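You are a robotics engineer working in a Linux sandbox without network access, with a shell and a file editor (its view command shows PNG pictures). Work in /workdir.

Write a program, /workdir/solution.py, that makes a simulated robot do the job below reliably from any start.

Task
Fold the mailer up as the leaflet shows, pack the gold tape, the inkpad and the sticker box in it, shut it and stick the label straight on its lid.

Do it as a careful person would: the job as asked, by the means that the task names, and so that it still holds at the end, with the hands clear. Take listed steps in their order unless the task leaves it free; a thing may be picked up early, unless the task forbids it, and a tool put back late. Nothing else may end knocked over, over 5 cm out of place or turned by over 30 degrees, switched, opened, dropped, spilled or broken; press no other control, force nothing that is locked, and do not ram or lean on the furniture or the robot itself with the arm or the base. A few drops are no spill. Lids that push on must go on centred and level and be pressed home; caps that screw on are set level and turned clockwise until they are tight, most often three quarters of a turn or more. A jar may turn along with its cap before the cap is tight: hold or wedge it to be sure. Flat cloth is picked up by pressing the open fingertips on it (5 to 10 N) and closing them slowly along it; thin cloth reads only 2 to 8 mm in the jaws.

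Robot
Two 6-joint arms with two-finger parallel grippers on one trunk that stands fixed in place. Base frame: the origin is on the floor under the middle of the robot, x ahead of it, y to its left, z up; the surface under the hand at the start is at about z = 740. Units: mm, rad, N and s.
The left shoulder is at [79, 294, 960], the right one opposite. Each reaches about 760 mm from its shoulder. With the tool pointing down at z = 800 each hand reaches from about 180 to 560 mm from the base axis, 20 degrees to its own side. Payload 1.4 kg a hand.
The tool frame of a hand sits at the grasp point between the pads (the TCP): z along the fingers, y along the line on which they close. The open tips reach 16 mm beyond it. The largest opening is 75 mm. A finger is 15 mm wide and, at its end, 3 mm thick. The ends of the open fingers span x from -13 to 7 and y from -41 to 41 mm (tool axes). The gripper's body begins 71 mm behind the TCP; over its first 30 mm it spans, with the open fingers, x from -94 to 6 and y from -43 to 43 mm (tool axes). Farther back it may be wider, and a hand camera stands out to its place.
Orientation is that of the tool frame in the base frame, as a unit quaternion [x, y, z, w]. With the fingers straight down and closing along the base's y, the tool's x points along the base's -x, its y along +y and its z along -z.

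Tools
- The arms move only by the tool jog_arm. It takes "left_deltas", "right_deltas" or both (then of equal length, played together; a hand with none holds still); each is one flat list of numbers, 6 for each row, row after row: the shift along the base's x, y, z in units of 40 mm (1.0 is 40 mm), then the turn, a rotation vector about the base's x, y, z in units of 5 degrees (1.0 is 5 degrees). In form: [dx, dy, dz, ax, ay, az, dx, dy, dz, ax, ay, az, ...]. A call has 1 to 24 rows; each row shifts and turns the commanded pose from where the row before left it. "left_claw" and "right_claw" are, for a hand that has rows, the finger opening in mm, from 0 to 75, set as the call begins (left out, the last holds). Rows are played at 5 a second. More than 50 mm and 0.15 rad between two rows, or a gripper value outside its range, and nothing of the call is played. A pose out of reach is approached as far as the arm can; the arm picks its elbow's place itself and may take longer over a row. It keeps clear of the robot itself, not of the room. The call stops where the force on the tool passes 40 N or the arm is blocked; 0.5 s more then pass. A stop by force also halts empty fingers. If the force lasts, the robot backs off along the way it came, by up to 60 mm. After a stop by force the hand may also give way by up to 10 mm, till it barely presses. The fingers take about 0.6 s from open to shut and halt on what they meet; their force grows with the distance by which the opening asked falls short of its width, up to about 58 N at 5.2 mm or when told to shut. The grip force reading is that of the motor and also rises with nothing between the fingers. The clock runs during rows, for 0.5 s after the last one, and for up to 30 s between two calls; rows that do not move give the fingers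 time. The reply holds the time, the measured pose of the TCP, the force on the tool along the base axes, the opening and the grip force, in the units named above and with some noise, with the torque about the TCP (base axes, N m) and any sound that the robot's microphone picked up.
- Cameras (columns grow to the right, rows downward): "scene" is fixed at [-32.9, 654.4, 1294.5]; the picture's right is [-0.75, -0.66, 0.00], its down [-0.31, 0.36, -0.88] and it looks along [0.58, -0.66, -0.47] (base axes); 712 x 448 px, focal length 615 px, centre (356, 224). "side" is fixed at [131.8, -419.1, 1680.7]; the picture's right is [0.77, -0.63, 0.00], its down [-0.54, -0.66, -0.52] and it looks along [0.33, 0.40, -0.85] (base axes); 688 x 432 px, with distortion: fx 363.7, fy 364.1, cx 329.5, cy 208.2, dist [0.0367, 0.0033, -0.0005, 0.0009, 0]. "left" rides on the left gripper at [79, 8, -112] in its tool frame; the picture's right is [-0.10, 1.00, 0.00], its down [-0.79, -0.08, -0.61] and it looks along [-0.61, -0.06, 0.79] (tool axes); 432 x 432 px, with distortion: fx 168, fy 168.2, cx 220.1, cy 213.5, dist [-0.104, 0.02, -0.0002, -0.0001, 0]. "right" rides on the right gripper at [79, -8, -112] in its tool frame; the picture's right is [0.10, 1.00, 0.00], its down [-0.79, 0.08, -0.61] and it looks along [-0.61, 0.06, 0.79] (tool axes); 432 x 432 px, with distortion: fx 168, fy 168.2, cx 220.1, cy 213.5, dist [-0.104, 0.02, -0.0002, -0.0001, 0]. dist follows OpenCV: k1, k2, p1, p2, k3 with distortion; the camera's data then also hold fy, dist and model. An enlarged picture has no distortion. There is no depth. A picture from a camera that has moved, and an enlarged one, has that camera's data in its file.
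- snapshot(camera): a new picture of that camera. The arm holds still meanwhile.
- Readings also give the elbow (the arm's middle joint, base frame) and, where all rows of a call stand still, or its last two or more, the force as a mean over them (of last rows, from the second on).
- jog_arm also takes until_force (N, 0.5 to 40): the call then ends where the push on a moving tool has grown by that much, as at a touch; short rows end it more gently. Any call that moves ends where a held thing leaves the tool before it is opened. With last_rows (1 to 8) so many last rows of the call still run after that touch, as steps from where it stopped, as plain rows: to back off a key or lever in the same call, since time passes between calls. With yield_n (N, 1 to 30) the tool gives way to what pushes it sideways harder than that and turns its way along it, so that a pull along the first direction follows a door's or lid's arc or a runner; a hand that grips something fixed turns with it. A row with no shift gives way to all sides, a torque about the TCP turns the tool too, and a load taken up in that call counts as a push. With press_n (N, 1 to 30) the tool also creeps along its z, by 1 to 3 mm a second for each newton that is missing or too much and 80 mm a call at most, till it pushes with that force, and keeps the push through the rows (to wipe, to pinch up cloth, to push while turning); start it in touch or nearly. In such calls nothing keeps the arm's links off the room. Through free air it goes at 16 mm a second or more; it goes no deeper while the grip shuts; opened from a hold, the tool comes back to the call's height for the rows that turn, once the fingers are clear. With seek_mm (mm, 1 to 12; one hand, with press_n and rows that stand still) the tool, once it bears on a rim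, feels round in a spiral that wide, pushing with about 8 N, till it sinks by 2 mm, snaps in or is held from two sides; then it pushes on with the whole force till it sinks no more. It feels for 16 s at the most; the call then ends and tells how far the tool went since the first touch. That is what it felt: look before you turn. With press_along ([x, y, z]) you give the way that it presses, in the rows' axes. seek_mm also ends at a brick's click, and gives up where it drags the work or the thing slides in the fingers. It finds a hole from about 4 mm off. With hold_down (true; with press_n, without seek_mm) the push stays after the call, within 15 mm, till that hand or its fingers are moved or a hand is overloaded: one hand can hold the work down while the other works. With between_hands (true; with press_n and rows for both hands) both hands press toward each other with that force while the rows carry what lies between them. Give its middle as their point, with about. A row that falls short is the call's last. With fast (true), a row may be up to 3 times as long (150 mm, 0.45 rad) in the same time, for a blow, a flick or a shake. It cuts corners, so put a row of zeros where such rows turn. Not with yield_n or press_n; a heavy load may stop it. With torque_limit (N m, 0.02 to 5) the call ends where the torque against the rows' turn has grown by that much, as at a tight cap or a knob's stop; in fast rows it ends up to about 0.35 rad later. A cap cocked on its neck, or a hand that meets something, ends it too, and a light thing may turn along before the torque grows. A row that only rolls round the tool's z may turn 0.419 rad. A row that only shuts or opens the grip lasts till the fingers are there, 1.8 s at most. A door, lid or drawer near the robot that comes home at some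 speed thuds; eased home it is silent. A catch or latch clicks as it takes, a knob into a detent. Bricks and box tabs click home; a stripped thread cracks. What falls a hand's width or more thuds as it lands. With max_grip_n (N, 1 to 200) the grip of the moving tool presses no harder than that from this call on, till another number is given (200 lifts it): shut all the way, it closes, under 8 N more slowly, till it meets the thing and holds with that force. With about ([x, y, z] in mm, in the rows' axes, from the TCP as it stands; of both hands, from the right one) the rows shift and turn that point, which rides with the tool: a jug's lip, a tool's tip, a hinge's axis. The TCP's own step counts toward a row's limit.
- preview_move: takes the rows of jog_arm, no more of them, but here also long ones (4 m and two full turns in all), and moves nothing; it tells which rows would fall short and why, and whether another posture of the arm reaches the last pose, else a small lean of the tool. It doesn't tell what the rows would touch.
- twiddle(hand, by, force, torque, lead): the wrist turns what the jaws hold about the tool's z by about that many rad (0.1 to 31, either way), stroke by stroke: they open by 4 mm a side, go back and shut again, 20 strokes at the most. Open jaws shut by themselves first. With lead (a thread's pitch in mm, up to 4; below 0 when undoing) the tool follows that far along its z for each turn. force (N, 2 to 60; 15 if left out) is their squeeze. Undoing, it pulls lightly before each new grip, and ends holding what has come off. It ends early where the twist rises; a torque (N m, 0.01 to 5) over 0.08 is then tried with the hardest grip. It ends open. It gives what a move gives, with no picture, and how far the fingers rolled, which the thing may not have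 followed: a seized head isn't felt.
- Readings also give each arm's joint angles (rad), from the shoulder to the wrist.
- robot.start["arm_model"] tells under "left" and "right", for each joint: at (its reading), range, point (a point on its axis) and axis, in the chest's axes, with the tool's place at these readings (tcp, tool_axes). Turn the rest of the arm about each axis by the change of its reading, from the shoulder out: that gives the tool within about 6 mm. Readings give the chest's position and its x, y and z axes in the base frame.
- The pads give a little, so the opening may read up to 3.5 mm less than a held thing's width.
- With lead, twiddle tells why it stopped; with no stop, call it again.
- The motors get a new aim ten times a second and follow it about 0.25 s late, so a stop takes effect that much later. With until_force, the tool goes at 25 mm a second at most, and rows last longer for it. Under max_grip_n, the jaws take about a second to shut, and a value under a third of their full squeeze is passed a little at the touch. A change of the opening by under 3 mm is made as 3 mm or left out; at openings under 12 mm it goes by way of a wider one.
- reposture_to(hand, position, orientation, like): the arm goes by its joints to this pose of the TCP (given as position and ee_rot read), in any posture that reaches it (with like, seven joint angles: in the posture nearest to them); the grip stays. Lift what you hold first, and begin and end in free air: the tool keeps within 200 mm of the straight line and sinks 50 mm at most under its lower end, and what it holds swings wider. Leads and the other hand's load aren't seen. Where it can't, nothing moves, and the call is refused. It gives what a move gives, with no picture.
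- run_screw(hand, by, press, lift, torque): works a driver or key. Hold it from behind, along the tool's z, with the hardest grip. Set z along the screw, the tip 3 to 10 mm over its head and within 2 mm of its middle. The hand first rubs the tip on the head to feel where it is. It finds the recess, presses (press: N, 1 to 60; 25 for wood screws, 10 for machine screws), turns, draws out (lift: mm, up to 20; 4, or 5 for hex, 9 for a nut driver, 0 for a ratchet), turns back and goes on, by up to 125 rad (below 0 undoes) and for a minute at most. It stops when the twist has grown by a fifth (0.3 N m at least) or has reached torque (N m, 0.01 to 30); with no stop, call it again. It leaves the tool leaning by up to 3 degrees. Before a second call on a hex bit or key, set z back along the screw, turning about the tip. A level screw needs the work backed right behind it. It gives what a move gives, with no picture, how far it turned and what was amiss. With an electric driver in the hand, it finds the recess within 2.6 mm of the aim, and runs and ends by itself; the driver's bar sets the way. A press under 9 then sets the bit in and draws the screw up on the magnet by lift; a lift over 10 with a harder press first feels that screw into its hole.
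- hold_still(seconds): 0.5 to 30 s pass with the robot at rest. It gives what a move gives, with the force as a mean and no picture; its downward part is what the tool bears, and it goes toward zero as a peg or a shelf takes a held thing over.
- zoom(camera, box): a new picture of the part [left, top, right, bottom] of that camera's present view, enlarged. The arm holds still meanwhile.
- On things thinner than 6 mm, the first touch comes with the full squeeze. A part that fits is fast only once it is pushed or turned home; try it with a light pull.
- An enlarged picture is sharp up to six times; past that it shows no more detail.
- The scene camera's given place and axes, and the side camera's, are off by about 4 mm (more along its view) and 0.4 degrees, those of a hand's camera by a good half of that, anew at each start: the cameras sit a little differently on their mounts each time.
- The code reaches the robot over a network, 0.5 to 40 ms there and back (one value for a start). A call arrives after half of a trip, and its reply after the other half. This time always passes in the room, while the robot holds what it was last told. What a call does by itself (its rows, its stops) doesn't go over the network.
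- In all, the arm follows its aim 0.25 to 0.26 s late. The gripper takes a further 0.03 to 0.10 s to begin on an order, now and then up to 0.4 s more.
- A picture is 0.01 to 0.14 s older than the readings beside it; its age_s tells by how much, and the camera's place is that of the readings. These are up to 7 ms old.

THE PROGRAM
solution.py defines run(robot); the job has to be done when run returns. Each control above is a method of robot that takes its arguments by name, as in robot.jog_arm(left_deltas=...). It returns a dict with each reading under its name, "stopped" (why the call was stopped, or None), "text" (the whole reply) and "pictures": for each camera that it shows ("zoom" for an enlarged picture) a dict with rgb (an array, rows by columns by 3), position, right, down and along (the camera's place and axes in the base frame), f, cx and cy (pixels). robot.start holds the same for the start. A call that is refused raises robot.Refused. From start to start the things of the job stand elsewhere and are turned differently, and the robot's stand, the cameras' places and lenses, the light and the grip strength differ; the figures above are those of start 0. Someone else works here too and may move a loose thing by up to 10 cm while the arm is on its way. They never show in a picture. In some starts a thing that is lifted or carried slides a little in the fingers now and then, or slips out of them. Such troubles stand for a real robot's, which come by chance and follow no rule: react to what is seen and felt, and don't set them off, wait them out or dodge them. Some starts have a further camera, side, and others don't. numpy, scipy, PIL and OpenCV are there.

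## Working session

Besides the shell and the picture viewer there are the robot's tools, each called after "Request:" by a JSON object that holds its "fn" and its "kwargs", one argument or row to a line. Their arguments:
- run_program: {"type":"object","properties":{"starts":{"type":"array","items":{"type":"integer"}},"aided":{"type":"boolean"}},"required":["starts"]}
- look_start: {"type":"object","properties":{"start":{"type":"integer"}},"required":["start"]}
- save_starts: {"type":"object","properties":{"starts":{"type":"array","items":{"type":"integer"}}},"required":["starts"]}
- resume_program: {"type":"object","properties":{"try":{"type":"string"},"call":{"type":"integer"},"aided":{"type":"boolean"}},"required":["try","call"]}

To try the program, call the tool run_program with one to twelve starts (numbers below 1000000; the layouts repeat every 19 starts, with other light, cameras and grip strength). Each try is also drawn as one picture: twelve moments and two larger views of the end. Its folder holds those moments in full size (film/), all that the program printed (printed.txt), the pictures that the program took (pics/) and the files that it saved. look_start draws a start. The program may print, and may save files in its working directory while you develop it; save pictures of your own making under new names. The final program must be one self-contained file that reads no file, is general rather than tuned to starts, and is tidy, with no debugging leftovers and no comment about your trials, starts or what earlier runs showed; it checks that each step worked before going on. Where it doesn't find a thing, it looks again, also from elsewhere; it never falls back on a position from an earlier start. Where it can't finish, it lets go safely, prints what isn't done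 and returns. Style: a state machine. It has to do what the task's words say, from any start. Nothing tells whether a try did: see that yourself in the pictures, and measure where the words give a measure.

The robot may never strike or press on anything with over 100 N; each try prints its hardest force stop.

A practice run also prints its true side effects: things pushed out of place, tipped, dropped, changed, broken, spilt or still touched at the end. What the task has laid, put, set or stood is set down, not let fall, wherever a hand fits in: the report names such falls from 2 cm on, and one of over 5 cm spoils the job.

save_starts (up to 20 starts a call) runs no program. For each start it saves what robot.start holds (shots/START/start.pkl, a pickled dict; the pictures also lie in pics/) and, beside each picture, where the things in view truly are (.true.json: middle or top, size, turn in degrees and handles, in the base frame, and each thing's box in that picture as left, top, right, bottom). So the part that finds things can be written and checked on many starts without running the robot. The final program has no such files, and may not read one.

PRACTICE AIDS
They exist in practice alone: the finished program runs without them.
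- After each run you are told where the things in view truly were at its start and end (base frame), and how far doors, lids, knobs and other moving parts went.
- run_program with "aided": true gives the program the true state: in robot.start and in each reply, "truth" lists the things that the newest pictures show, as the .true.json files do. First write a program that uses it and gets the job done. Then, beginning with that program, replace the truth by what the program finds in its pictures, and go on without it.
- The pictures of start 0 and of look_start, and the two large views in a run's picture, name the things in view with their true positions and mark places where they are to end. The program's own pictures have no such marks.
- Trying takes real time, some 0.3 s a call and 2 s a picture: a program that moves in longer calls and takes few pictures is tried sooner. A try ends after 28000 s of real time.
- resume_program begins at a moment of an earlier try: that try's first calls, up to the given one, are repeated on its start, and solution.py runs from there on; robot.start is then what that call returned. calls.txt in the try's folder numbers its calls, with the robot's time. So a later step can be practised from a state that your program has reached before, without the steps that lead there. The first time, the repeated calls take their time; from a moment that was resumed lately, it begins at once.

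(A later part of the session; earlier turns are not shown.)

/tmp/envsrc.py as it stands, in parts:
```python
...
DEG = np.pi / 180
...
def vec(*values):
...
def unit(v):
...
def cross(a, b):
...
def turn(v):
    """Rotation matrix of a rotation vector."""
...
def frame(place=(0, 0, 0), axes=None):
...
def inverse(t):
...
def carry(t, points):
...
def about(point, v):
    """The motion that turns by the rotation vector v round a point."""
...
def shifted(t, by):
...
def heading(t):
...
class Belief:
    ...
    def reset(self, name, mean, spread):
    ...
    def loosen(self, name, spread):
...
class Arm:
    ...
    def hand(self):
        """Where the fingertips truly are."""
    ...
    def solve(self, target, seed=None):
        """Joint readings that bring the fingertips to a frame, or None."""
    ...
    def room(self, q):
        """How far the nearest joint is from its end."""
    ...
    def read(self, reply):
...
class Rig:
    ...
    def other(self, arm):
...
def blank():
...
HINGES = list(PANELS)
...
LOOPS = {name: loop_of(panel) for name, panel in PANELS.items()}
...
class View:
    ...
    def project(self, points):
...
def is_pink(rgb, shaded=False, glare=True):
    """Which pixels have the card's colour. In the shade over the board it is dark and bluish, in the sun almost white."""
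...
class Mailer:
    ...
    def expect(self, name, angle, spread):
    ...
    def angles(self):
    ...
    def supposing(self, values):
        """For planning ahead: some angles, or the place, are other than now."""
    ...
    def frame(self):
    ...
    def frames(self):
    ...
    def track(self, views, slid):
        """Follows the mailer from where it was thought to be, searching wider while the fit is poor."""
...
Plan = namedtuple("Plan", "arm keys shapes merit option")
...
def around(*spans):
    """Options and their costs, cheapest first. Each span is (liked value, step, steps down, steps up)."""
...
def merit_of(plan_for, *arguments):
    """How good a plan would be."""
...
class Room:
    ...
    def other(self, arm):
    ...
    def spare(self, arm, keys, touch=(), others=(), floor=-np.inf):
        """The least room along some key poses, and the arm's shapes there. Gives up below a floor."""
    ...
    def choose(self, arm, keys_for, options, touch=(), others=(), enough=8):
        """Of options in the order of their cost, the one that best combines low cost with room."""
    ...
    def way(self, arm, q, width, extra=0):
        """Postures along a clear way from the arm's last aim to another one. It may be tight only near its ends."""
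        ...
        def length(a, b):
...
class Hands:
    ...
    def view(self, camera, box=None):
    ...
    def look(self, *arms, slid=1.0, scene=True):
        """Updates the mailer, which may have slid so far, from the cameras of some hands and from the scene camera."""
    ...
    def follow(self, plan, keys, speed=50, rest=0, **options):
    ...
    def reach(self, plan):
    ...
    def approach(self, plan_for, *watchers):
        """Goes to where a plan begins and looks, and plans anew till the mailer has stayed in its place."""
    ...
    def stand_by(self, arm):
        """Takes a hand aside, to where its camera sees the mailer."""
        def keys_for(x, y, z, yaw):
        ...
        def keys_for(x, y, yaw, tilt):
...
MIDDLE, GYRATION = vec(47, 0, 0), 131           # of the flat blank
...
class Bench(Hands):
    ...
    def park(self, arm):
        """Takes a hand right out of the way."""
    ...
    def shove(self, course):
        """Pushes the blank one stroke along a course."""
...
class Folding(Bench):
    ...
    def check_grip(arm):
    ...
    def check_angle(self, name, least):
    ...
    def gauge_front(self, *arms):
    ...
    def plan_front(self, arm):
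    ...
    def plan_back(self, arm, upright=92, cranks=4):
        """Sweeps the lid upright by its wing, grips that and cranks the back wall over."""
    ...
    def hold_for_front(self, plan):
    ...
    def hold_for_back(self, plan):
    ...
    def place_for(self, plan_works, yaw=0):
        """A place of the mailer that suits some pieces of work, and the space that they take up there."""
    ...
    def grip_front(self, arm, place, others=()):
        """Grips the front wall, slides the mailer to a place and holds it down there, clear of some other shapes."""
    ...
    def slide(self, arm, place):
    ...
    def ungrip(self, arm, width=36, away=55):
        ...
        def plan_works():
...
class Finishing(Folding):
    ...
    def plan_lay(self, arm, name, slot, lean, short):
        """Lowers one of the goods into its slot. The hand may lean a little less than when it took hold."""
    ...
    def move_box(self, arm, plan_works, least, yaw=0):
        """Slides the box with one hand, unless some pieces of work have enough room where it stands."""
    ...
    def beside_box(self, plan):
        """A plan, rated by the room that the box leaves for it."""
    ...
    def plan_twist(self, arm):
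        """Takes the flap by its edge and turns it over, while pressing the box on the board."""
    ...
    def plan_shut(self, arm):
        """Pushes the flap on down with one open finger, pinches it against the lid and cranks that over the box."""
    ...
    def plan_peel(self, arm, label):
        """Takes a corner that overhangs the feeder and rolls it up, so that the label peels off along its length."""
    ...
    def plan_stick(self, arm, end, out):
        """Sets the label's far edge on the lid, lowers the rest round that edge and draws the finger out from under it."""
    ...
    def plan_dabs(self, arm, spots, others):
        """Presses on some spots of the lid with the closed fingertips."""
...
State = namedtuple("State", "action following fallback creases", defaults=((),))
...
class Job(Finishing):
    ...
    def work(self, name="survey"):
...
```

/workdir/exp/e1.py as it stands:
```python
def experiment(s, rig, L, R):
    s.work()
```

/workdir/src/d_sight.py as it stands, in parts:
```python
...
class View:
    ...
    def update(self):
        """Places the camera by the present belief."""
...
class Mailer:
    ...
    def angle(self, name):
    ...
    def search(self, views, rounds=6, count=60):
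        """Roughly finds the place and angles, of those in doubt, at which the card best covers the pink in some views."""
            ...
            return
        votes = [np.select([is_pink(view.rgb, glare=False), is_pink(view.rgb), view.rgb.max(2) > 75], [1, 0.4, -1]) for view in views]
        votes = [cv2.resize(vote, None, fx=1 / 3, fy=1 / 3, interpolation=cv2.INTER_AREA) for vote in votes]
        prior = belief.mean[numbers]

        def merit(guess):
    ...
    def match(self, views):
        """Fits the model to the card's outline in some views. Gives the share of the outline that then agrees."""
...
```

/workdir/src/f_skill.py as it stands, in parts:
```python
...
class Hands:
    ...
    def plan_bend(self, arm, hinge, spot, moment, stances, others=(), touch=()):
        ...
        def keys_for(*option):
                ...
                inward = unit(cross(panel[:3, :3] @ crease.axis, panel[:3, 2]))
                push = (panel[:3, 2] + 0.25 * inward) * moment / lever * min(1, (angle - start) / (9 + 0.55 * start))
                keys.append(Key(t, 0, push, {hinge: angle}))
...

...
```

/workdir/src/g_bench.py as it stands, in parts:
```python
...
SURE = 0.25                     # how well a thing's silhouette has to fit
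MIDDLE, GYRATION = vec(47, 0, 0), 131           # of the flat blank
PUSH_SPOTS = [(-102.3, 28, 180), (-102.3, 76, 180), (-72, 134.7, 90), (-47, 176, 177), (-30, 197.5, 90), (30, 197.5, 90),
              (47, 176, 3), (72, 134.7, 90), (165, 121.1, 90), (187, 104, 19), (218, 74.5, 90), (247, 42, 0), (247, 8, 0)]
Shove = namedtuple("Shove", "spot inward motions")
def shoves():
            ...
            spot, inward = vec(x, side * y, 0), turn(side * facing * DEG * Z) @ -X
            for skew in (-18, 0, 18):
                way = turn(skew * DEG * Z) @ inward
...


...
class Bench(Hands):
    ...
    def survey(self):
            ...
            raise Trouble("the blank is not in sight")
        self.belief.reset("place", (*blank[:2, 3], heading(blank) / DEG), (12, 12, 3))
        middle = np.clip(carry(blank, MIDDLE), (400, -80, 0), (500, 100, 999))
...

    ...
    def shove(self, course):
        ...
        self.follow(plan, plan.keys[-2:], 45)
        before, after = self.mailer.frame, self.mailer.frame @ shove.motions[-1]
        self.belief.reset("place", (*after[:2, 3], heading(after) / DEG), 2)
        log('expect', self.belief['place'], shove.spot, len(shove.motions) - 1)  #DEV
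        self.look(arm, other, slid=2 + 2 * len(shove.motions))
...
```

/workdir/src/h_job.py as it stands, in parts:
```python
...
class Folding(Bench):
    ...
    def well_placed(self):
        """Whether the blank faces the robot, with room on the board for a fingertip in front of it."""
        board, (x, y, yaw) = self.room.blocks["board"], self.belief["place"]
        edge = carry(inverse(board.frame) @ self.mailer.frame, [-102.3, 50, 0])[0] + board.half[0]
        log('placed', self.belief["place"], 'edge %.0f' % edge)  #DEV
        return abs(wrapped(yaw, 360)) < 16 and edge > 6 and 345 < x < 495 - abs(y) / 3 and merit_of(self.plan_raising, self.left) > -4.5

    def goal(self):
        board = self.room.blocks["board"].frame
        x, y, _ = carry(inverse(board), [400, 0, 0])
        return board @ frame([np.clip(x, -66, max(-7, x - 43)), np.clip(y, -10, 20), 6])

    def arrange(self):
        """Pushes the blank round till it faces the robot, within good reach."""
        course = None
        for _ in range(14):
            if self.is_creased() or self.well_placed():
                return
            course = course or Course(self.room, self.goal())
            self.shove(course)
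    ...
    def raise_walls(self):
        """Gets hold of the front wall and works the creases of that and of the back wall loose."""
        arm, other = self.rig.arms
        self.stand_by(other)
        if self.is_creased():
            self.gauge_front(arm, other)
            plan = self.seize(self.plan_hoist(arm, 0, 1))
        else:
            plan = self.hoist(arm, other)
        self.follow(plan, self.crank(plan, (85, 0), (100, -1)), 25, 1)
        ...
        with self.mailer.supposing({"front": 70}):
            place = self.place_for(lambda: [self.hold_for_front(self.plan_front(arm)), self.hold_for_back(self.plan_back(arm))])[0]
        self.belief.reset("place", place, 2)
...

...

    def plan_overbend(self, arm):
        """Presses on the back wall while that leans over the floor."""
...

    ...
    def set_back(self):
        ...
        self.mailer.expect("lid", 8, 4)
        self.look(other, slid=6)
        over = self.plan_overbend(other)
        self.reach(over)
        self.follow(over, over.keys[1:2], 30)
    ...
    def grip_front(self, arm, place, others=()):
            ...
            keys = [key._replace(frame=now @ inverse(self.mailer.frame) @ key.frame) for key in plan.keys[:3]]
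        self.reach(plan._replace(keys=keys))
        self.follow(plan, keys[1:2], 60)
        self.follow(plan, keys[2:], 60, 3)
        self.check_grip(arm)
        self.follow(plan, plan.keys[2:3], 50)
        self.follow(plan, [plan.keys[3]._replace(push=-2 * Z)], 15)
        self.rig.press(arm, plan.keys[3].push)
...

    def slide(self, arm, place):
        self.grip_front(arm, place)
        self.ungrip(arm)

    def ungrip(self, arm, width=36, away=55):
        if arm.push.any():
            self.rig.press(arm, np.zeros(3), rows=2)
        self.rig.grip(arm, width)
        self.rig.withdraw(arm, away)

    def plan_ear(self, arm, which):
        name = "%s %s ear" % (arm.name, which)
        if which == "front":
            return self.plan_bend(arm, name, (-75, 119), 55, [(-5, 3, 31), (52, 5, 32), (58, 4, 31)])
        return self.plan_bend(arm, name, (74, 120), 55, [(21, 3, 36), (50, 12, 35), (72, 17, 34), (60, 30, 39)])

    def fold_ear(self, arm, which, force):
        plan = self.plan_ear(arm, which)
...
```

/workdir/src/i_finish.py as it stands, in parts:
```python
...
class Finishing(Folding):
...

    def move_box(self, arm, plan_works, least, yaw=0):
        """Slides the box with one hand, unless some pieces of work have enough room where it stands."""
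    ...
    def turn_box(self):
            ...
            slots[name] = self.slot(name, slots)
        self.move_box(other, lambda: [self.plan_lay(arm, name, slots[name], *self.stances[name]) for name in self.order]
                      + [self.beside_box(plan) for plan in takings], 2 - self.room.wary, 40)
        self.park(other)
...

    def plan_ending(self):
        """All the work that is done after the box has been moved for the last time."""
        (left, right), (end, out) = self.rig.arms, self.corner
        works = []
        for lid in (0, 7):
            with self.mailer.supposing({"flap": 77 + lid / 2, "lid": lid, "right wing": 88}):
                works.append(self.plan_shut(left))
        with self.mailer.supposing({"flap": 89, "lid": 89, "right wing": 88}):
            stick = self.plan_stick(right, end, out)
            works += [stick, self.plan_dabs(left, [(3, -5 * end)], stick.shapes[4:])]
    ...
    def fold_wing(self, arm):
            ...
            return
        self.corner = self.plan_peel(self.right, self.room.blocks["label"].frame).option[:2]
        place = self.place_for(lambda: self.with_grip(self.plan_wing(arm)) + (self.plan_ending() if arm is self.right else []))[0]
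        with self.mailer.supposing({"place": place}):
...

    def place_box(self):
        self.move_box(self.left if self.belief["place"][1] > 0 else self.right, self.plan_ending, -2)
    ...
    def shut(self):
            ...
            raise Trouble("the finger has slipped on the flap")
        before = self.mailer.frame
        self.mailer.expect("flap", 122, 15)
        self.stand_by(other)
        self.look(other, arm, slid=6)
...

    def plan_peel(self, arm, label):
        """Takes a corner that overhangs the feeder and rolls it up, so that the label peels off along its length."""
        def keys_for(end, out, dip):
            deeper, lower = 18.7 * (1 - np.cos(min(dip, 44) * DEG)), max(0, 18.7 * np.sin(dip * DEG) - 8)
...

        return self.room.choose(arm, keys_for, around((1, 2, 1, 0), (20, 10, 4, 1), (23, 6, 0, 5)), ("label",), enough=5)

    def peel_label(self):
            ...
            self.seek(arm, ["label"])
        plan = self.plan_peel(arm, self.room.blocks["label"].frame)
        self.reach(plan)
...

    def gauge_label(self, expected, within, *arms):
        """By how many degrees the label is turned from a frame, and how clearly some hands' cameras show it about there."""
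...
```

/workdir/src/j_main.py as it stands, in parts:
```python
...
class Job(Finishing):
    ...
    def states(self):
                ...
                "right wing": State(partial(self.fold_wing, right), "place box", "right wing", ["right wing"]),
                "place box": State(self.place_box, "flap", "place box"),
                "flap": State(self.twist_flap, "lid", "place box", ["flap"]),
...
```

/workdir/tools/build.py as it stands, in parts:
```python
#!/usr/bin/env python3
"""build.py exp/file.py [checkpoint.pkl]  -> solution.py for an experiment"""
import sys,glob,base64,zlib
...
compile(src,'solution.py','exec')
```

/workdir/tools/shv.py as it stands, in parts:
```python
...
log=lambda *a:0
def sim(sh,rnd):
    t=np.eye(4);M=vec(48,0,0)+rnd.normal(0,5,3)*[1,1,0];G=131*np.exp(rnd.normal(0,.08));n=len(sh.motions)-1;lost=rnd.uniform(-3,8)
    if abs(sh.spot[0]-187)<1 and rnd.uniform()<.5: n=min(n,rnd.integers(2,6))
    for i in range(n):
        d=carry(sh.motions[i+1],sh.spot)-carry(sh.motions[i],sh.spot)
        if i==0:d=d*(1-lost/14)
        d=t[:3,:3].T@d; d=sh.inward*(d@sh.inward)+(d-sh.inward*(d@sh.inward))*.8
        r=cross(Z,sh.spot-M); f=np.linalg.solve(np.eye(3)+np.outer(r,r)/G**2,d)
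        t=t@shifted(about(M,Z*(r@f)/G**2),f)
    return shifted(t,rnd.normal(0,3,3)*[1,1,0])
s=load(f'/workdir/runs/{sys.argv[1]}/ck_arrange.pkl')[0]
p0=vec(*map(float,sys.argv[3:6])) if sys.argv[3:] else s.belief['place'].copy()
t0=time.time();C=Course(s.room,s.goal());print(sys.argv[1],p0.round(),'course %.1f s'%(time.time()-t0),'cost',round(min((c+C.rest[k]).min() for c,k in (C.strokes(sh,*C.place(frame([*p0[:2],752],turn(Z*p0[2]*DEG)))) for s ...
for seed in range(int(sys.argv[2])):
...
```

```bash
cd /workdir; cat > /tmp/t1.py <<'EOF'
exec(open('/workdir/tools/env.py').read())
import time
views,m,tr=load('/workdir/runs/102_start108/v547.pkl')
for v in views: v.rgb=v.rgb.astype(np.float32)
b=m.belief; mean,cov=b.mean.copy(),b.cov.copy(); print(b['place'],[v.camera for v in views])
orig=np.random.default_rng
for wider,rounds,count in ((2.5,6,60),(4,6,60),(5.5,6,60),(4,8,150)):
  out=[];t0=time.time()
  for seed in range(5):
    np.random.default_rng=lambda k:orig(seed)
    b.mean,b.cov=mean.copy(),cov.copy(); b.loosen("place", vec(1, 1, 0.5) * (15 + 12 * wider)); b.reset("level", np.zeros(3), vec(0.5, 0.4, 0.4))
    for name in set(HINGES) - m.locked: b.loosen(name, 3 + 8 * (wider % 5) if m.angle(name) > 8 else .8)
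    for v in views: v.update()
    m.search(views,rounds,count); f=m.match(views); out.append('%.2f %s'%(f,b['place'].round()))
  print(wider,count,'%.1fs'%((time.time()-t0)/5),*out)
EOF
python3 /tmp/t1.py; grep -n "class Mailer" -A14 src/d_sight.py
```

```text
[476.9  18.1  51.2] ['scene', 'left', 'right']
2.5 60 0.6s 0.14 [471.  43. -49.] 0.20 [473.  64. -34.] 0.10 [467.  57. -40.] 0.11 [479.  55. -47.] 0.14 [487.  56. -44.]
4 60 0.7s 0.11 [474.  50. -52.] 0.20 [461.  62. -25.] 0.21 [458.  62. -23.] 0.12 [479.  53. -51.] 0.10 [483.  61. -49.]
5.5 60 0.7s 0.22 [456.  62. -22.] 0.22 [455.  63. -21.] 0.20 [458.  62. -23.] 0.11 [481.  58. -48.] 0.19 [477.  67. -37.]
4 150 1.2s 0.12 [480.  59. -42.] 0.16 [458.  65. -21.] 0.21 [470.  63. -30.] 0.13 [485.  57. -51.] 0.19 [470.  63. -29.]
128:class Mailer:
129-    """Where the mailer is and how far each crease is bent, kept up to date from pictures."""
130-
131-    def __init__(self, belief, board):
132-        self.belief, self.board, self.locked = belief, board, set()
133-        belief.reset("place", np.zeros(3), 100)
134-        belief.reset("level", np.zeros(3), 0.05)
135-        for name in HINGES:
136-            self.expect(name, 0, 0.05)
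137-
138-    def expect(self, name, angle, spread):
139-        self.belief.reset(name, angle, spread)
140-
141-    def lock(self, name, angle):
142-        self.expect(name, angle, 0.3)
```

```bash
cd /workdir; cat > /tmp/t2.py <<'EOF'
exec(open('/workdir/tools/env.py').read())
log=lambda *a:0
s=load('/workdir/runs/102_start104/ck_peel_label.pkl')[0]; R,L=s.right,s.left
lab=s.room.blocks['label'].frame; print(s.corner,s.belief['place'],R.limits.round(2).T)
real=s.room.choose
for end in (1,-1):
  row=[]
  for out in range(-20,41,10):
    def ch(arm,keys_for,options,*a,**k):
        if 'peel' in keys_for.__qualname__: options=[(c,o) for c,o in around((end,2,0,0),(out,10,0,0),(23,6,0,5))]
        return real(arm,keys_for,options,*a,**k)
    s.room.choose=ch
    m1=merit_of(s.plan_peel,R,lab); m2=merit_of(s.plan_stick,R,end,out)
    row.append('%d: %.0f/%.0f %s'%(out,m1,m2,s.room.tight[0]))
  print(end,*row,sep=' | ')
s.room.choose=real
end,out=s.corner
for dx,dy,da in ((0,0,0),(-10,0,0),(-20,0,0),(10,0,0),(0,-10,0),(0,-20,0),(0,0,3),(0,0,8)):
    with s.mailer.supposing({'place':s.belief['place']+[dx,dy,da]}):
        try: p=s.plan_stick(R,end,out); print(dx,dy,da,'%.1f'%p.merit,p.option,R.solve(p.keys[0].frame).round(2))
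        except Trouble: print(dx,dy,da,'none')
EOF
python3 /tmp/t2.py; grep -h "^peel\|^plan plan_stick\|plan plan_peel" runs/102_*/log.txt | grep -v lag | sort | uniq -c
```

```text
[  1. -20.] [454.3  43.8  -2.9] [[-2.6 -1.5  0.6 -1.5  0.  -2.1]
 [ 3.   2.1  3.   1.5  3.1  2.1]]
1 | -20: 7/-inf reach | -10: 2/4 card | 0: 1/9 card | 10: 0/17 card | 20: -1/14 work | 30: -2/9 work | 40: -inf/1 card
-1 | -20: 4/1 work | -10: 2/11 work | 0: 1/23 work | 10: 0/18 work | 20: -1/14 work | 30: -3/9 work | 40: -inf/5 work
0 0 0 none
-10 0 0 none
-20 0 0 none
10 0 0 none
0 -10 0 none
0 -20 0 -4.9 [22.] [ 1.1  1.3  0.7  1.   2.8 -0.3]
0 0 3 -4.9 [22.] [ 1.1  1.3  0.7  0.9  2.8 -0.4]
0 0 8 0.0 [38.] [ 1.1  1.2  0.8  0.9  2.6 -0.6]
      1 plan plan_stick r [22] room -0 card 5
```

```bash
cd /workdir; cat > /tmp/t1.py <<'EOF'
exec(open('/workdir/tools/env.py').read())
views,m,tr=load('/workdir/runs/102_start108/v547.pkl')
for v in views: v.rgb=v.rgb.astype(np.float32)
b=m.belief; b.reset('place',(432,68,7),3)
for v in views: v.update()
print(m.match(views),b['place'],{k:round(a) for k,a in m.angles().items()})
ims=[]
for v in views:
    im=np.ascontiguousarray(v.rgb.astype('u1')[...,::-1]); fr=m.frames()
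    for n in HINGES: cv2.polylines(im,[v.project(carry(fr[n],LOOPS[n])).astype(np.int32)],True,(0,255,0),1)
    ims.append(cv2.resize(im,(int(im.shape[1]*400/im.shape[0]),400)))
cv2.imwrite('/tmp/m.png',np.hstack(ims))
EOF
python3 /tmp/t1.py
```

```text
0.9307875894988067 [432.5  69.9   7.6] {'floor': 0, 'front': 91, 'back': 90, 'lid': 0, 'flap': 2, 'left front ear': 89, 'left back ear': 90, 'left wing': 2, 'left outer': 90, 'left top': 89, 'left inner': 90, 'right front ear': 90, 'right back ear': 90, 'right wing': 0, 'right outer': 90, 'right top': 89, 'right inner': 90}
```

View /tmp/m.png

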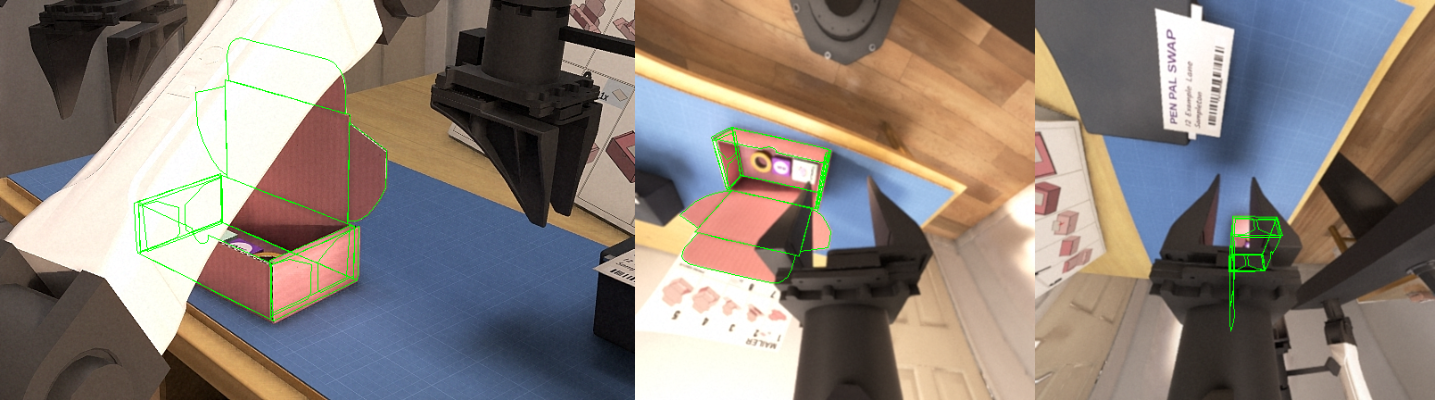

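```bash
cd /workdir; sed -n 1,126p src/d_sight.py | grep -v '^$' | sed -n 14,115p
```

```text
            self.belief.reset(camera + " lens", np.zeros(6), [3, 3, 6, 5, 5, 5])
        self.take_up()
    def take_up(self):
        """Notes how the arms stand. Each picture has a small error of its own."""
        self.postures = {arm: (arm.q.copy(), arm.way.copy(), arm.width) for arm in self.rig.arms}
        self.belief.reset(self.camera + " shake", np.zeros(6), [0.3, 0.3, 0.3, 1.5, 1.5, 1.5] if self.arm else 0.2)
        self.update()
    def update(self):
        """Places the camera by the present belief."""
        carrier = self.given
        if self.arm:
            q, way, _ = self.postures[self.arm]
            carrier = self.arm.linkage(q + self.arm.error(q, way))[0] @ nudge(self.belief[self.camera + " shake"]) @ self.arm.mount
        else:
            carrier = carrier @ nudge(self.belief[self.camera + " shake"])
        self.frame = carrier @ nudge(self.belief[self.camera + " lens"])
        self.eye = self.frame[:3, 3]
    def sway(self):
        """How the camera shifts and turns with each number of the belief."""
        blocks, out = self.belief.blocks, np.zeros((6, len(self.belief.mean)))
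        if self.arm:
            out = self.arm.sway(*self.postures[self.arm][:2], self.eye)
        out[:, blocks[self.camera + " lens"]] = twist_columns(self.frame, self.eye)
        out[:, blocks[self.camera + " shake"]] = twist_columns(self.frame @ inverse(self.arm.mount) if self.arm else self.frame, self.eye)
        return out
    def project(self, points):
        local = (np.asarray(points, float) - self.eye) @ self.frame[:3, :3]
        flat = np.clip(local[..., :2] / np.maximum(local[..., 2:], 1e-3), -8, 8)
        x, y = flat[..., 0], flat[..., 1]
        r = x * x + y * y
        k1, k2, p1, p2, k3 = self.dist
        grow = np.maximum(1 + r * (k1 + r * (k2 + r * k3)), 0.6)
        bent = np.stack([x * grow + 2 * p1 * x * y + p2 * (r + 2 * x * x),
                         y * grow + p1 * (r + 2 * y * y) + 2 * p2 * x * y], -1)
        return np.clip(self.centre + self.focal * bent, -9999, 9999)
    def rays(self, pixels):
        bent = (np.asarray(pixels, float).reshape(-1, 1, 2) - self.centre) / self.focal
        flat = cv2.undistortPoints(bent, np.eye(3), self.dist).reshape(-1, 2)
        return unit(np.c_[flat, np.ones(len(flat))]) @ self.frame[:3, :3].T
    def on_level(self, pixels, height):
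        rays = self.rays(pixels)
        return self.eye + rays * ((height - self.eye[2]) / np.minimum(rays[:, 2:], -1e-3))
    def shows(self, pixels, margin=3):
        return ((pixels >= margin) & (pixels <= self.size - 1 - margin)).all(-1)
    def sample(self, pixels, image=None):
        grid = np.asarray(pixels, np.float32)
        return cv2.remap(self.rgb if image is None else image, grid[..., 0], grid[..., 1], cv2.INTER_LINEAR,
                         borderMode=cv2.BORDER_REPLICATE)
    def hidden(self, points, margin=3.0):
        """Which points an arm hides."""
        hidden, rays = np.zeros(len(points), bool), points - self.eye
        for arm, (q, way, width) in self.postures.items():
            hand, _, joints = arm.linkage(q + arm.error(q, way))
            for k, (t, planes, _) in enumerate(arm.solids(hand, width)):
                if arm is self.arm and k in (2, 3):
                    continue
                height = planes[:, :3] @ carry(inverse(t), self.eye) + planes[:, 3] - margin
                rate = rays @ (t[:3, :3] @ planes[:, :3].T) + 1e-9
                reach = -height / rate
                enter = np.maximum(np.where(rate < 0, reach, 0).max(1), 0)
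                hidden |= enter < np.minimum(np.where(rate > 0, reach, 1).min(1), 1)
            for a, b in zip(joints[:4], joints[1:5]):
                for ball in np.linspace(a, b, int(np.linalg.norm(b - a) / 35) + 2) - self.eye:
                    share = np.clip(rays @ ball / (rays * rays).sum(1), 0, 1)
                    hidden |= np.linalg.norm(share[:, None] * rays - ball, axis=1) < 55
        return hidden
    def gradient(self, points, normals):
        """Change of each point's pixel along its normal as the point moves."""
        pixels = self.project(points)
        return np.stack([((self.project(points + 0.1 * axis) - pixels) * normals).sum(1) * 10 for axis in (X, Y, Z)], 1)
    def find_fingers(self):
        """Learns how the hand's camera sits on its mount from where it sees the open fingertips."""
        hand, steps = self.arm.hand(), np.arange(-8, 8.01, 0.1)
        slopes, misses = np.zeros((4, len(self.belief.mean))), []
        for side in (1, -1):
            tip = carry(hand, [6, side * (self.arm.width / 2 + 1.9), 0])
            up = unit(cross(self.eye - tip, hand[:3, 1]))
            across = unit(cross(self.eye - tip, up))
            patch = self.sample(self.project(tip - steps[:, None, None] * up + steps[:, None] * across))[..., 2]
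            dark = patch < (np.percentile(patch[-20:], 10) + np.percentile(patch[:40], 30)) / 2
            row = np.argmax(dark.sum(1) > 14)
            if not 10 < row < 140 or not 18 < dark[row + 10].sum() < 45:
                return False
            for way, miss in ((up, -steps[row]), (across, steps[dark[row + 5]].mean())):
                slopes[len(misses), self.belief.blocks[self.camera + " lens"]] = -way @ twist_columns(self.frame, tip)[:3]
                misses.append(miss)
        self.belief.learn(slopes, vec(*misses), 0.25)
        self.update()
        return misses
def is_pink(rgb, shaded=False, glare=True):
    """Which pixels have the card's colour. In the shade over the board it is dark and bluish, in the sun almost white."""
    r, g, b = np.moveaxis(np.log(rgb + 8), -1, 0)
    depth = np.clip((245 - rgb[..., 1]) / 65, -0.15, 1) if glare else 1
    return (r - g > 0.08 * depth) & (r + b - 2 * g > 0.13 * depth) & (r - b > (-0.35 if shaded else -0.06)) & (
        rgb[..., 0] > (28 if shaded else 55))
```

```bash
cd /workdir; cat > /tmp/e.py <<'EOF'
exec(open('/workdir/tools/ed.py').read())
sub('d','''        votes = [np.select([is_pink(view.rgb, glare=False), is_pink(view.rgb), view.rgb.max(2) > 75], [1, 0.4, -1]) for view in views]
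        votes = [cv2.resize(vote, None, fx=1 / 3, fy=1 / 3, interpolation=cv2.INTER_AREA) for vote in votes]
        prior = belief.mean[numbers]
''','''        prior, votes = belief.mean[numbers], [view.votes(self.frame[:3, 3]) for view in views]
''')
sub('d','''    def gradient(self, points, normals):''','''    def votes(self, near):
        """At a third of the size, how much each pixel speaks for card near a point, or against it unless an arm is in the way."""
        votes = np.select([is_pink(self.rgb, glare=False), is_pink(self.rgb), self.rgb.max(2) > 75], [1, 0.4, -1])
        votes = cv2.resize(votes, None, fx=1 / 3, fy=1 / 3, interpolation=cv2.INTER_AREA)
        rays = self.rays(3 * np.argwhere(np.isfinite(votes))[:, ::-1] + 1)
        hidden = self.hidden(self.eye + rays * np.linalg.norm(near - self.eye)).reshape(votes.shape)
        return np.where(hidden, np.maximum(votes, 0), votes)

    def gradient(self, points, normals):''')
sub('g','''MIDDLE, GYRATION = vec(47, 0, 0), 131 ''','''MIDDLE, GYRATION = vec(40, 0, 0), 137 ''')
sub('g','''(-102.3, 76, 180), (-72, 134.7, 90), (-47, 176, 177), (-30, 197.5, 90), (30, 197.5, 90),
              (47, 176, 3), (72, 134.7, 90), (165, 121.1, 90), (187, 104, 19), (218, 74.5, 90), (247, 42, 0), (247, 8, 0)]''',
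'''(-102.3, 76, 180), (-91.8, 122, 152), (-72, 134.7, 90), (-47, 176, 177), (-30, 197.5, 90),
              (30, 197.5, 90), (47, 176, 3), (72, 134.7, 90), (165, 121.1, 90), (217, 74.5, 82), (247, 38, 0), (247, 10, 0)]''')
sub('g','for skew in (-18, 0, 18):','for skew in (-6, 0, 6):                             # any more, and the edge slips along the finger')
sub('f','(9 + 0.55 * start))','(9 + 0.55 * max(start, 0)))')
put('i','move_box','')
sub('h','''    def slide(self, arm, place):
        self.grip_front(arm, place)
        self.ungrip(arm)
''','''    def slide(self, arm, place):
        angle = self.mailer.angle("front")
        self.grip_front(arm, place)
        self.ungrip(arm)
        self.mailer.expect("front", angle, 3)

    def make_room(self, plan_works, least, arm=None, yaw=0):
        """Slides the mailer, by default with the nearer hand, unless some pieces of work have enough room where it is."""
        with suppress(Trouble):
            if min(work.merit for work in plan_works()) > least:
                return
        arm = arm or (self.left if self.belief["place"][1] > 0 else self.right)
        self.stand_by(self.rig.other(arm))
        self.slide(arm, self.place_for(plan_works, yaw)[0])
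        self.stand_by(arm)
        self.look(*self.rig.arms, slid=5)
''')
sub('i','''        self.move_box(other, lambda: [self.plan_lay(arm, name, slots[name], *self.stances[name]) for name in self.order]
                      + [self.beside_box(plan) for plan in takings], 2 - self.room.wary, 40)''','''        self.make_room(lambda: [self.plan_lay(arm, name, slots[name], *self.stances[name]) for name in self.order]
                       + [self.beside_box(plan) for plan in takings], 2 - self.room.wary, other, 40)''')
put('i','place_box','')
sub('j','State(self.place_box, "flap"','State(partial(self.make_room, self.plan_ending, -2), "flap"')
sub('h','''        self.reach(plan._replace(keys=keys))
        self.follow(plan, keys[1:2], 60)
        self.follow(plan, keys[2:], 60, 3)
        self.check_grip(arm)
        self.follow(plan, plan.keys[2:3], 50)
''','''        if min(map(self.room.other(arm)[0].apart, self.room.spare(arm, keys)[1] + plan.shapes)) < 8:
            self.park(self.rig.other(arm))
        self.reach(plan._replace(keys=keys))
        self.follow(plan, keys[1:2], 60)
        self.follow(plan, keys[2:], 60, 3)
        self.check_grip(arm)
        try:
            self.follow(plan, plan.keys[2:3], 50)
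        finally:
            self.mailer.moved(arm.hand() @ inverse(keys[2].frame) @ now, 3)
''')
sub('d','''    def lock(self, name, angle):''','''    def moved(self, t, spread):
        self.belief.reset("place", (*t[:2, 3], heading(t) / DEG), spread)

    def lock(self, name, angle):''')
sub('g','''        self.belief.reset("place", (*blank[:2, 3], heading(blank) / DEG), (12, 12, 3))''','''        self.mailer.moved(blank, (12, 12, 3))''')
sub('g','''        before, after = self.mailer.frame, self.mailer.frame @ shove.motions[-1]
        self.belief.reset("place", (*after[:2, 3], heading(after) / DEG), 2)
''','''        before = self.mailer.frame
        self.mailer.moved(before @ shove.motions[-1], 2)
''')
sub('h','''            place = self.place_for(lambda: [self.hold_for_front(self.plan_front(arm)), self.hold_for_back(self.plan_back(arm))])[0]''',
'''            place = self.place_for(self.plan_walls)[0]''')
sub('h','''    def plan_overbend(self, arm):''','''    def plan_walls(self):
        return [self.hold_for_front(self.plan_front(self.left)), self.hold_for_back(self.plan_back(self.left))]

    def plan_overbend(self, arm):''')
sub('h','''        self.gauge_front(arm, other)
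        plan = self.approach(lambda: self.plan_front(arm))''','''        self.gauge_front(arm, other)
        if self.room.wary:
            self.make_room(self.plan_walls, -3)
        plan = self.approach(lambda: self.plan_front(arm))''')
sub('h','''        arm, other = self.rig.arms
        plan = self.plan_back(arm)
        self.reach(plan)''','''        arm, other = self.rig.arms
        if self.room.wary:
            self.make_room(lambda: [self.hold_for_back(self.plan_back(arm))], -3)
        plan = self.plan_back(arm)
        self.reach(plan)''')
put('i','plan_ending','''
    def plan_ending(self):
        """All the work that is done after the box has been moved for the last time."""
        works = [self.plan_labelling(*self.corner), self.plan_twist(self.right)]
        for lid in (0, 7):
            with self.mailer.supposing({"flap": 77 + lid / 2, "lid": lid, "right wing": 88}):
                works.append(self.plan_shut(self.left))
        return works
''')
sub('i','''        self.corner = self.plan_peel(self.right, self.room.blocks["label"].frame).option[:2]
''','''        if arm is self.right:
            self.corner = self.plan_peel(arm).option[:2]
''')
sub('i','''    def plan_peel(self, arm, label):
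        """Takes a corner that overhangs the feeder and rolls it up, so that the label peels off along its length."""
''','''    def plan_peel(self, arm):
        """Takes a corner that overhangs the feeder and rolls it up, so that the label peels off along its length.

        The hold has to suit laying the label on the lid as well."""
        label = self.room.blocks["label"].frame

''')
sub('i','''        return self.room.choose(arm, keys_for, around((1, 2, 1, 0), (20, 10, 4, 1), (23, 6, 0, 5)), ("label",), enough=5)''',
'''        holds = [(cost + np.clip(8 - merit_of(self.plan_labelling, *hold), 0, 14), hold) for cost, hold in around((1, 2, 1, 0), (20, 10, 4, 1))]
        options = sorted((cost + more, (*hold, *dip)) for cost, hold in holds for more, dip in around((23, 6, 0, 5)))
        return self.room.choose(arm, keys_for, options, ("label",), enough=5)''')
sub('i','plan = self.plan_peel(arm, self.room.blocks["label"].frame)','plan = self.plan_peel(arm)')
sub('i','''    def gauge_label(self''','''    def plan_labelling(self, end, out):
        """Laying the label on the shut lid, rated also by the room that is left for tacking it there."""
        with self.mailer.supposing({"flap": 89, "lid": 89, "right wing": 88}):
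            stick = self.plan_stick(self.right, end, out)
            return stick._replace(merit=min(stick.merit, self.plan_dabs(self.left, [(3, -5 * end)], stick.shapes[4:]).merit))

    def gauge_label(self''')
EOF
python3 /tmp/e.py; tools/build.py exp/e1.py; cat > /tmp/t1.py <<'EOF'
exec(open('/workdir/tools/env.py').read())
import time
for f,slid in (('102_start108/v547',15),('102_start108/v164',6),('102_start105/v173',1)):
    views,m,tr=load(f'/workdir/runs/{f}.pkl')
    for v in views: v.rgb=v.rgb.astype(np.float32)
    t0=time.time();print(f,[v.camera for v in views],'%.2f'%m.track(views,slid),m.belief['place'],{k:round(a) for k,a in m.angles().items() if abs(a)>3 and k not in m.locked},'%.1fs'%(time.time()-t0))
EOF
python3 /tmp/t1.py; cat > /tmp/t2.py <<'EOF'
exec(open('/workdir/tools/env.py').read())
import time
log=lambda *a:0
for n in (104,101,103,107,97,99,106,110,96):
    s=load(f'/workdir/runs/102_start{n}/ck_peel_label.pkl')[0]; t0=time.time()
    p=s.plan_peel(s.right); print(n,'was',s.corner,'now',vec(*p.option),'%.1f'%p.merit,'room %.1f'%s.room.spare(s.right,p.keys,('label',))[0],s.room.tight,'labelling %.1f'%merit_of(s.plan_labelling,*p.option[:2]),'%.1fs'%(time.time()-t0))
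EOF
python3 /tmp/t2.py
```

```text
102_start108/v547 ['scene', 'left', 'right'] 0.84 [431.8  69.9   7.8] {'left wing': 11} 3.8s
102_start108/v164 ['scene', 'right'] 0.85 [430.4  -5.6   0.2] {'front': 77, 'back': 31, 'left front ear': -7} 2.2s
102_start105/v173 ['left'] 0.33 [394.   55.1 -12.9] {'front': 60, 'back': 38} 1.3s
104 was [  1. -20.] now [ 1.  0. 53.] 0.2 room 4.4 ('feeder', 1) labelling 8.6 3.6s
101 was [-1. 10.] now [-1. 10. 23.] 5.0 room 5.7 ('joints', 5) labelling 8.8 3.7s
103 was [-1.  0.] now [ 1.  0. 23.] 6.9 room 7.9 ('trunk', 0) labelling 8.4 3.6s
107 was [  1. -10.] now [-1. 10. 53.] -0.6 room 3.4 ('feeder', 1) labelling 8.6 4.2s
97 was [ 1. 20.] now [ 1. 10. 41.] 4.2 room 6.2 ('feeder', 1) labelling 10.1 5.0s
99 was [1. 0.] now [ 1. 10. 53.] -1.4 room 3.4 ('feeder', 1) labelling 6.9 4.9s
106 was [ 1. 30.] now [ 1.  0. 35.] 3.7 room 5.5 ('joints', 0) labelling 9.8 2.2s
110 was [1. 0.] now [ 1.  0. 23.] 7.7 room 8.6 ('joints', 7) labelling 9.7 5.5s
96 was [ 1. 10.] now [ 1. 10. 23.] 10.0 room 10.4 ('feeder', 3) labelling 9.7 1.7s
```

```bash
cd /workdir; cat > /tmp/e.py <<'EOF'
exec(open('/workdir/tools/ed.py').read())
sub('i','np.clip(8 - merit_of(self.plan_labelling, *hold), 0, 14)','np.clip(5 - merit_of(self.plan_labelling, *hold), 0, 14)')
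sub('h','''        self.look(other, slid=6)
        over = self.plan_overbend(other)''','''        self.look(other, slid=6)
        self.check_angle("back", 105)
        over = self.plan_overbend(other)''')
sub('i','''        plan = self.plan_peel(arm)
''','''        plan = self.plan_peel(arm)
        log('peel', vec(*plan.option), '%.1f' % plan.merit)  #DEV
''')
EOF
python3 /tmp/e.py; tools/build.py exp/e1.py; cat > /tmp/t2.py <<'EOF'
exec(open('/workdir/tools/env.py').read())
log=lambda *a:0
for n in (104,107,97,99,106):
    s=load(f'/workdir/runs/102_start{n}/ck_peel_label.pkl')[0]
    p=s.plan_peel(s.right); print(n,'now',vec(*p.option),'%.1f'%p.merit,'room %.1f'%s.room.spare(s.right,p.keys,('label',))[0],s.room.tight,'labelling %.1f'%merit_of(s.plan_labelling,*p.option[:2]),end=' ')
    s.plan_labelling=lambda *a:Plan(0,0,0,9,0); p=s.plan_peel(s.right); print('old',vec(*p.option),'%.1f'%p.merit)
EOF
python3 /tmp/t2.py; python3 - <<'EOF'
t=open('/workdir/tools/shv.py').read()
a=t.index('def sim(');b=t.index('s=load(')
t=t[:a]+'''def sim(sh,rnd):
    M=vec(40,0,0)+rnd.normal(0,4,3)*[1,1,0];G=137*np.exp(rnd.normal(0,.05));mu=rnd.uniform(.05,.18);extra=rnd.uniform(-5,7)
    track=[carry(m,sh.spot) for m in sh.motions]; track[-1]=track[-1]+extra*unit(track[-1]-track[-2])
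    P=np.vstack([np.linspace(a,b,3,False) for a,b in zip(track,track[1:])]+[track[-1]]); t=np.eye(4); nn=turn(Z*rnd.normal(0,2)*DEG)@sh.inward; tt=cross(Z,nn)
    for a,b in zip(P,P[1:]):
        p=carry(inverse(t),a); d=t[:3,:3].T@(b-a); r=cross(Z,p-M); A=np.eye(3)+np.outer(r,r)/G**2; f=np.linalg.solve(A,d)
        if abs(f@tt)>mu*(f@nn):
            f=nn+mu*np.sign(f@tt)*tt; f=f*(d@nn)/((A@f)@nn)
        t=t@shifted(about(M,Z*(r@f)/G**2),f)
    return shifted(t,rnd.normal(0,2,3)*[1,1,0])
'''+t[b:]
open('/workdir/tools/shv.py','w').write(t)
EOF
(for r in 112 105; do tools/shv.py 102_start$r 4; done > /tmp/s1 2>&1 & for r in 96 97; do tools/shv.py 102_start$r 4; done > /tmp/s2 2>&1; wait); cat /tmp/s1 /tmp/s2 | cut -c1-420
```

```text
104 now [ 1.  0. 53.] 0.2 room 4.4 ('feeder', 1) labelling 8.6 old [  1. -20.  35.] 4.3
107 now [-1.  0. 47.] 1.6 room 5.3 ('feeder', 1) labelling 5.0 old [  1. -10.  35.] 6.0
97 now [-1. 20. 41.] 3.3 room 5.3 ('feeder', 1) labelling 6.4 old [ 1. 20. 41.] 3.7
99 now [ 1.  0. 47.] 1.1 room 4.9 ('joints', 4) labelling 4.6 old [ 1.  0. 47.] 1.5
106 now [ 1. 30. 35.] 4.2 room 5.7 ('joints', 0) labelling 4.8 old [ 1. 30. 35.] 4.4
102_start112 [526.  42. 118.] course 2.2 s cost 1114
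  ok 17 near -2 -92,122*3>530,88,114 -102,76*5>504,122,102 -102,76*9>479,200,81 -72,-135*7>417,214,64 217,74*10>438,184,36 165,121*3>450,172,29 72,135*1>459,164,27 165,121*10>465,109,-1 -47,-176*1>473,107,3 -30,198*1>474,93,6 -72,-135*1>470,102,3 -72,-135*1>467,114,0 -30,198*1>465,103,2 -47,-176*1>474,104,6 -72,-135*1>473,106,4 165,121*1>469,98,-0 47,176*2>459,94,5
  ok 8 near -2 -47,176*1>447,120,5
  FAIL too many -92,122*3>529,84,114 -102,76*5>505,128,102 -102,76*9>481,209,79 -72,-135*6>430,227,64 165,121*3>446,217,56 247,38*1>440,204,58 217,74*4>443,189,48 217,74*8>458,164,25 165,121*10>463,111,0 -102,-76*1>468,109,2 -30,198*1>467,105,3 -47,176*1>474,107,1 -30,198*1>472,93,4 -72,-135*1>471,102,1
  ok 14 near -2 -30,198*1>459,105,3
102_start105 [408. 105. -94.] course 1.9 s cost 620
  ok 9 near 28 -72,135*2>385,106,-88 165,-121*8>424,114,-67 217,-74*3>432,120,-59 -72,135*6>388,82,-45 -30,198*1>384,72,-42 47,176*2>372,72,-37 47,176*1>369,73,-34 217,-74*2>368,79,-28 -47,-176*8>403,50,-5
  ok 7 near 27 -47,-176*6>396,47,-14
  ok 6 near 17 -47,-176*8>410,38,-7
  ok 6 near 18 -47,-176*8>407,38,-5
102_start96 [553.   5. 155.] course 2.3 s cost 1095
  ok 10 near -2 165,121*5>566,31,141 -47,176*8>529,48,119 -47,176*8>505,82,98 -47,176*3>499,97,90 247,-38*8>483,16,74 -72,-135*9>415,47,52 217,74*6>428,35,35 165,121*7>443,7,15 -102,28*1>459,14,13 47,-176*4>433,23,2
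  ok 10 near -2 47,-176*5>430,10,6
  ok 9 near -2 47,-176*5>439,22,7
  ok 14 near -2 -72,-135*1>453,11,3
102_start97 [ 472.    8. -149.] course 2.0 s cost 1007
  ok 10 near 16 -102,-76*8>398,-24,-129 47,176*10>397,33,-101 217,-74*9>431,46,-77 165,-121*3>447,51,-69 -72,135*8>387,11,-48 47,176*3>370,14,-41 72,-135*1>382,23,-39 47,176*5>352,27,-24 -102,-28*1>366,19,-22 -47,-176*8>412,-4,-0
  ok 8 near 17 -47,-176*7>394,-17,-2
  ok 7 near -2 -47,-176*6>383,29,-7
  ok 6 near 14 -72,135*10>351,-26,-11
```

```bash
cd /workdir; cat > /tmp/e.py <<'EOF'
exec(open('/workdir/tools/ed.py').read())
put('h','goal','''
    def goal(self):
        """A place on the board, about before the robot's middle, all round which the blank could be raised."""
        board, merits = self.room.blocks["board"].frame, []
        x, y, _ = carry(inverse(board), [400, 0, 0])
        x, ys = np.clip(x, -66, max(-7, x - 43)), np.arange(-52, 39, 18)
        for t in (board @ frame([x + 10, across, 0]) for across in ys):
            with self.mailer.supposing({"place": (*t[:2, 3], heading(t) / DEG)}):
                merits.append(np.clip(merit_of(self.plan_raising, self.left), -10, 0))
        log('goal', vec(*merits))  #DEV
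        return board @ frame([x, ys[1 + np.argmax(np.convolve(merits, [1, 2, 1], "valid") - abs(ys[1:-1] - y) / 15)], 6])
''')
sub('h','345 < x < 495 - abs(y) / 3 and','345 < x < 482 and')
sub('h','board, (x, y, yaw) = self.room.blocks["board"], self.belief["place"]','board, (x, _, yaw) = self.room.blocks["board"], self.belief["place"]')
EOF
python3 /tmp/e.py; tools/build.py exp/e1.py; sed -i "s/C=Course(s.room,s.goal());print(sys.argv\[1\],/g=s.goal();C=Course(s.room,g);print(sys.argv[1],'goal',g[:2,3].round(),/" tools/shv.py;  sed -i "s/^log=lambda \*a:0/log=lambda *a:a[0]=='goal' and print(*a)/" tools/shv.py
time (for r in 112 105 103; do tools/shv.py 102_start$r 4; done > /tmp/s1 2>&1 & for r in 96 104 107; do tools/shv.py 102_start$r 4; done > /tmp/s2 2>&1; wait); cat /tmp/s1 /tmp/s2 | cut -c1-300
```

```text
goal [ -1.9  -0.1   0.   -0.2  -4.4 -10. ]
102_start112 goal [455. 101.] [526.  42. 118.] course 33.2 s cost 1098
  ok 8 near -2 -92,122*9>518,138,99 -102,76*8>497,205,79 247,-38*5>478,146,72 -102,28*1>481,158,72 -102,76*1>479,176,68 -72,-135*7>427,208,51 217,74*9>443,182,25 165,121*10>447,127,-2
  ok 15 near -2 -72,-135*3>458,104,4
  ok 8 near -2 165,121*4>448,114,3
  ok 7 near -2 72,135*7>453,91,7
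goal [0. 0. 0. 0. 0. 0.]
102_start105 goal [401.  17.] [408. 105. -94.] course 44.4 s cost 620
  ok 8 near 3 217,-74*2>414,103,-88 165,-121*8>450,106,-66 -72,135*9>380,51,-44 -102,28*1>389,43,-44 -30,198*1>384,33,-42 47,176*5>357,38,-29 72,-135*1>367,50,-27 -47,-176*8>396,24,-5
  ok 7 near 5 -47,-176*7>400,26,-7
  ok 11 near 11 30,-198*2>365,18,-13
  ok 7 near 7 -47,-176*7>401,27,-5
goal [-5.9  0.   0.   0.   0.   0. ]
102_start103 goal [383. 111.] [315. 127.  -0.] course 47.1 s cost 237
  ok 1 near 32 -92,122*3>354,103,-4
  ok 1 near 37 -92,122*3>349,108,-3
  ok 1 near 36 -92,122*3>351,105,-4
  ok 1 near 38 -92,122*3>347,105,-3
goal [-10. -10. -10.   0.   0.   0.]
102_start96 goal [434.  38.] [553.   5. 155.] course 91.4 s cost 1096
  ok 9 near -2 165,121*5>566,31,141 -47,176*8>530,52,120 -47,176*9>501,88,95 247,-38*10>489,-33,82 -102,76*6>484,32,67 -72,-135*8>427,66,46 165,121*9>455,31,21 47,-176*5>425,35,7 72,135*1>427,21,5
  ok 8 near -2 47,-176*5>427,43,6
  ok 9 near -2 47,-176*5>433,28,6
  ok 8 near -2 47,-176*6>439,37,4
goal [-10.   -5.1   0.    0.    0.    0. ]
102_start104 goal [357.  14.] [349. -62.  82.] course 87.8 s cost 859
  ok 10 near 0 -72,-135*9>265,-22,58 217,74*5>274,-35,45 72,-135*1>265,-28,46 217,74*1>266,-31,44 -92,-122*2>273,4,47 217,74*3>282,-4,39 217,74*3>288,-11,31 217,74*6>290,-33,14 -92,-122*3>320,-5,19 -47,176*7>363,11,-0
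  ok 13 near 2 -47,176*8>364,17,1
  ok 14 near 0 -47,176*5>351,-5,-5
  ok 11 near 5 -47,176*6>355,15,2
goal [0. 0. 0. 0. 0. 0.]
102_start107 goal [358.  41.] [297.  86.  10.] course 53.2 s cost 306
  ok 2 near 0 -92,-122*4>341,123,15 72,135*8>361,43,1
  ok 2 near -2 72,135*9>359,22,1
  ok 2 near -2 72,135*8>360,38,1
  ok 2 near -2 72,135*8>360,27,0
real	6m50.661s
user	11m52.342s
sys	0m3.131s
```

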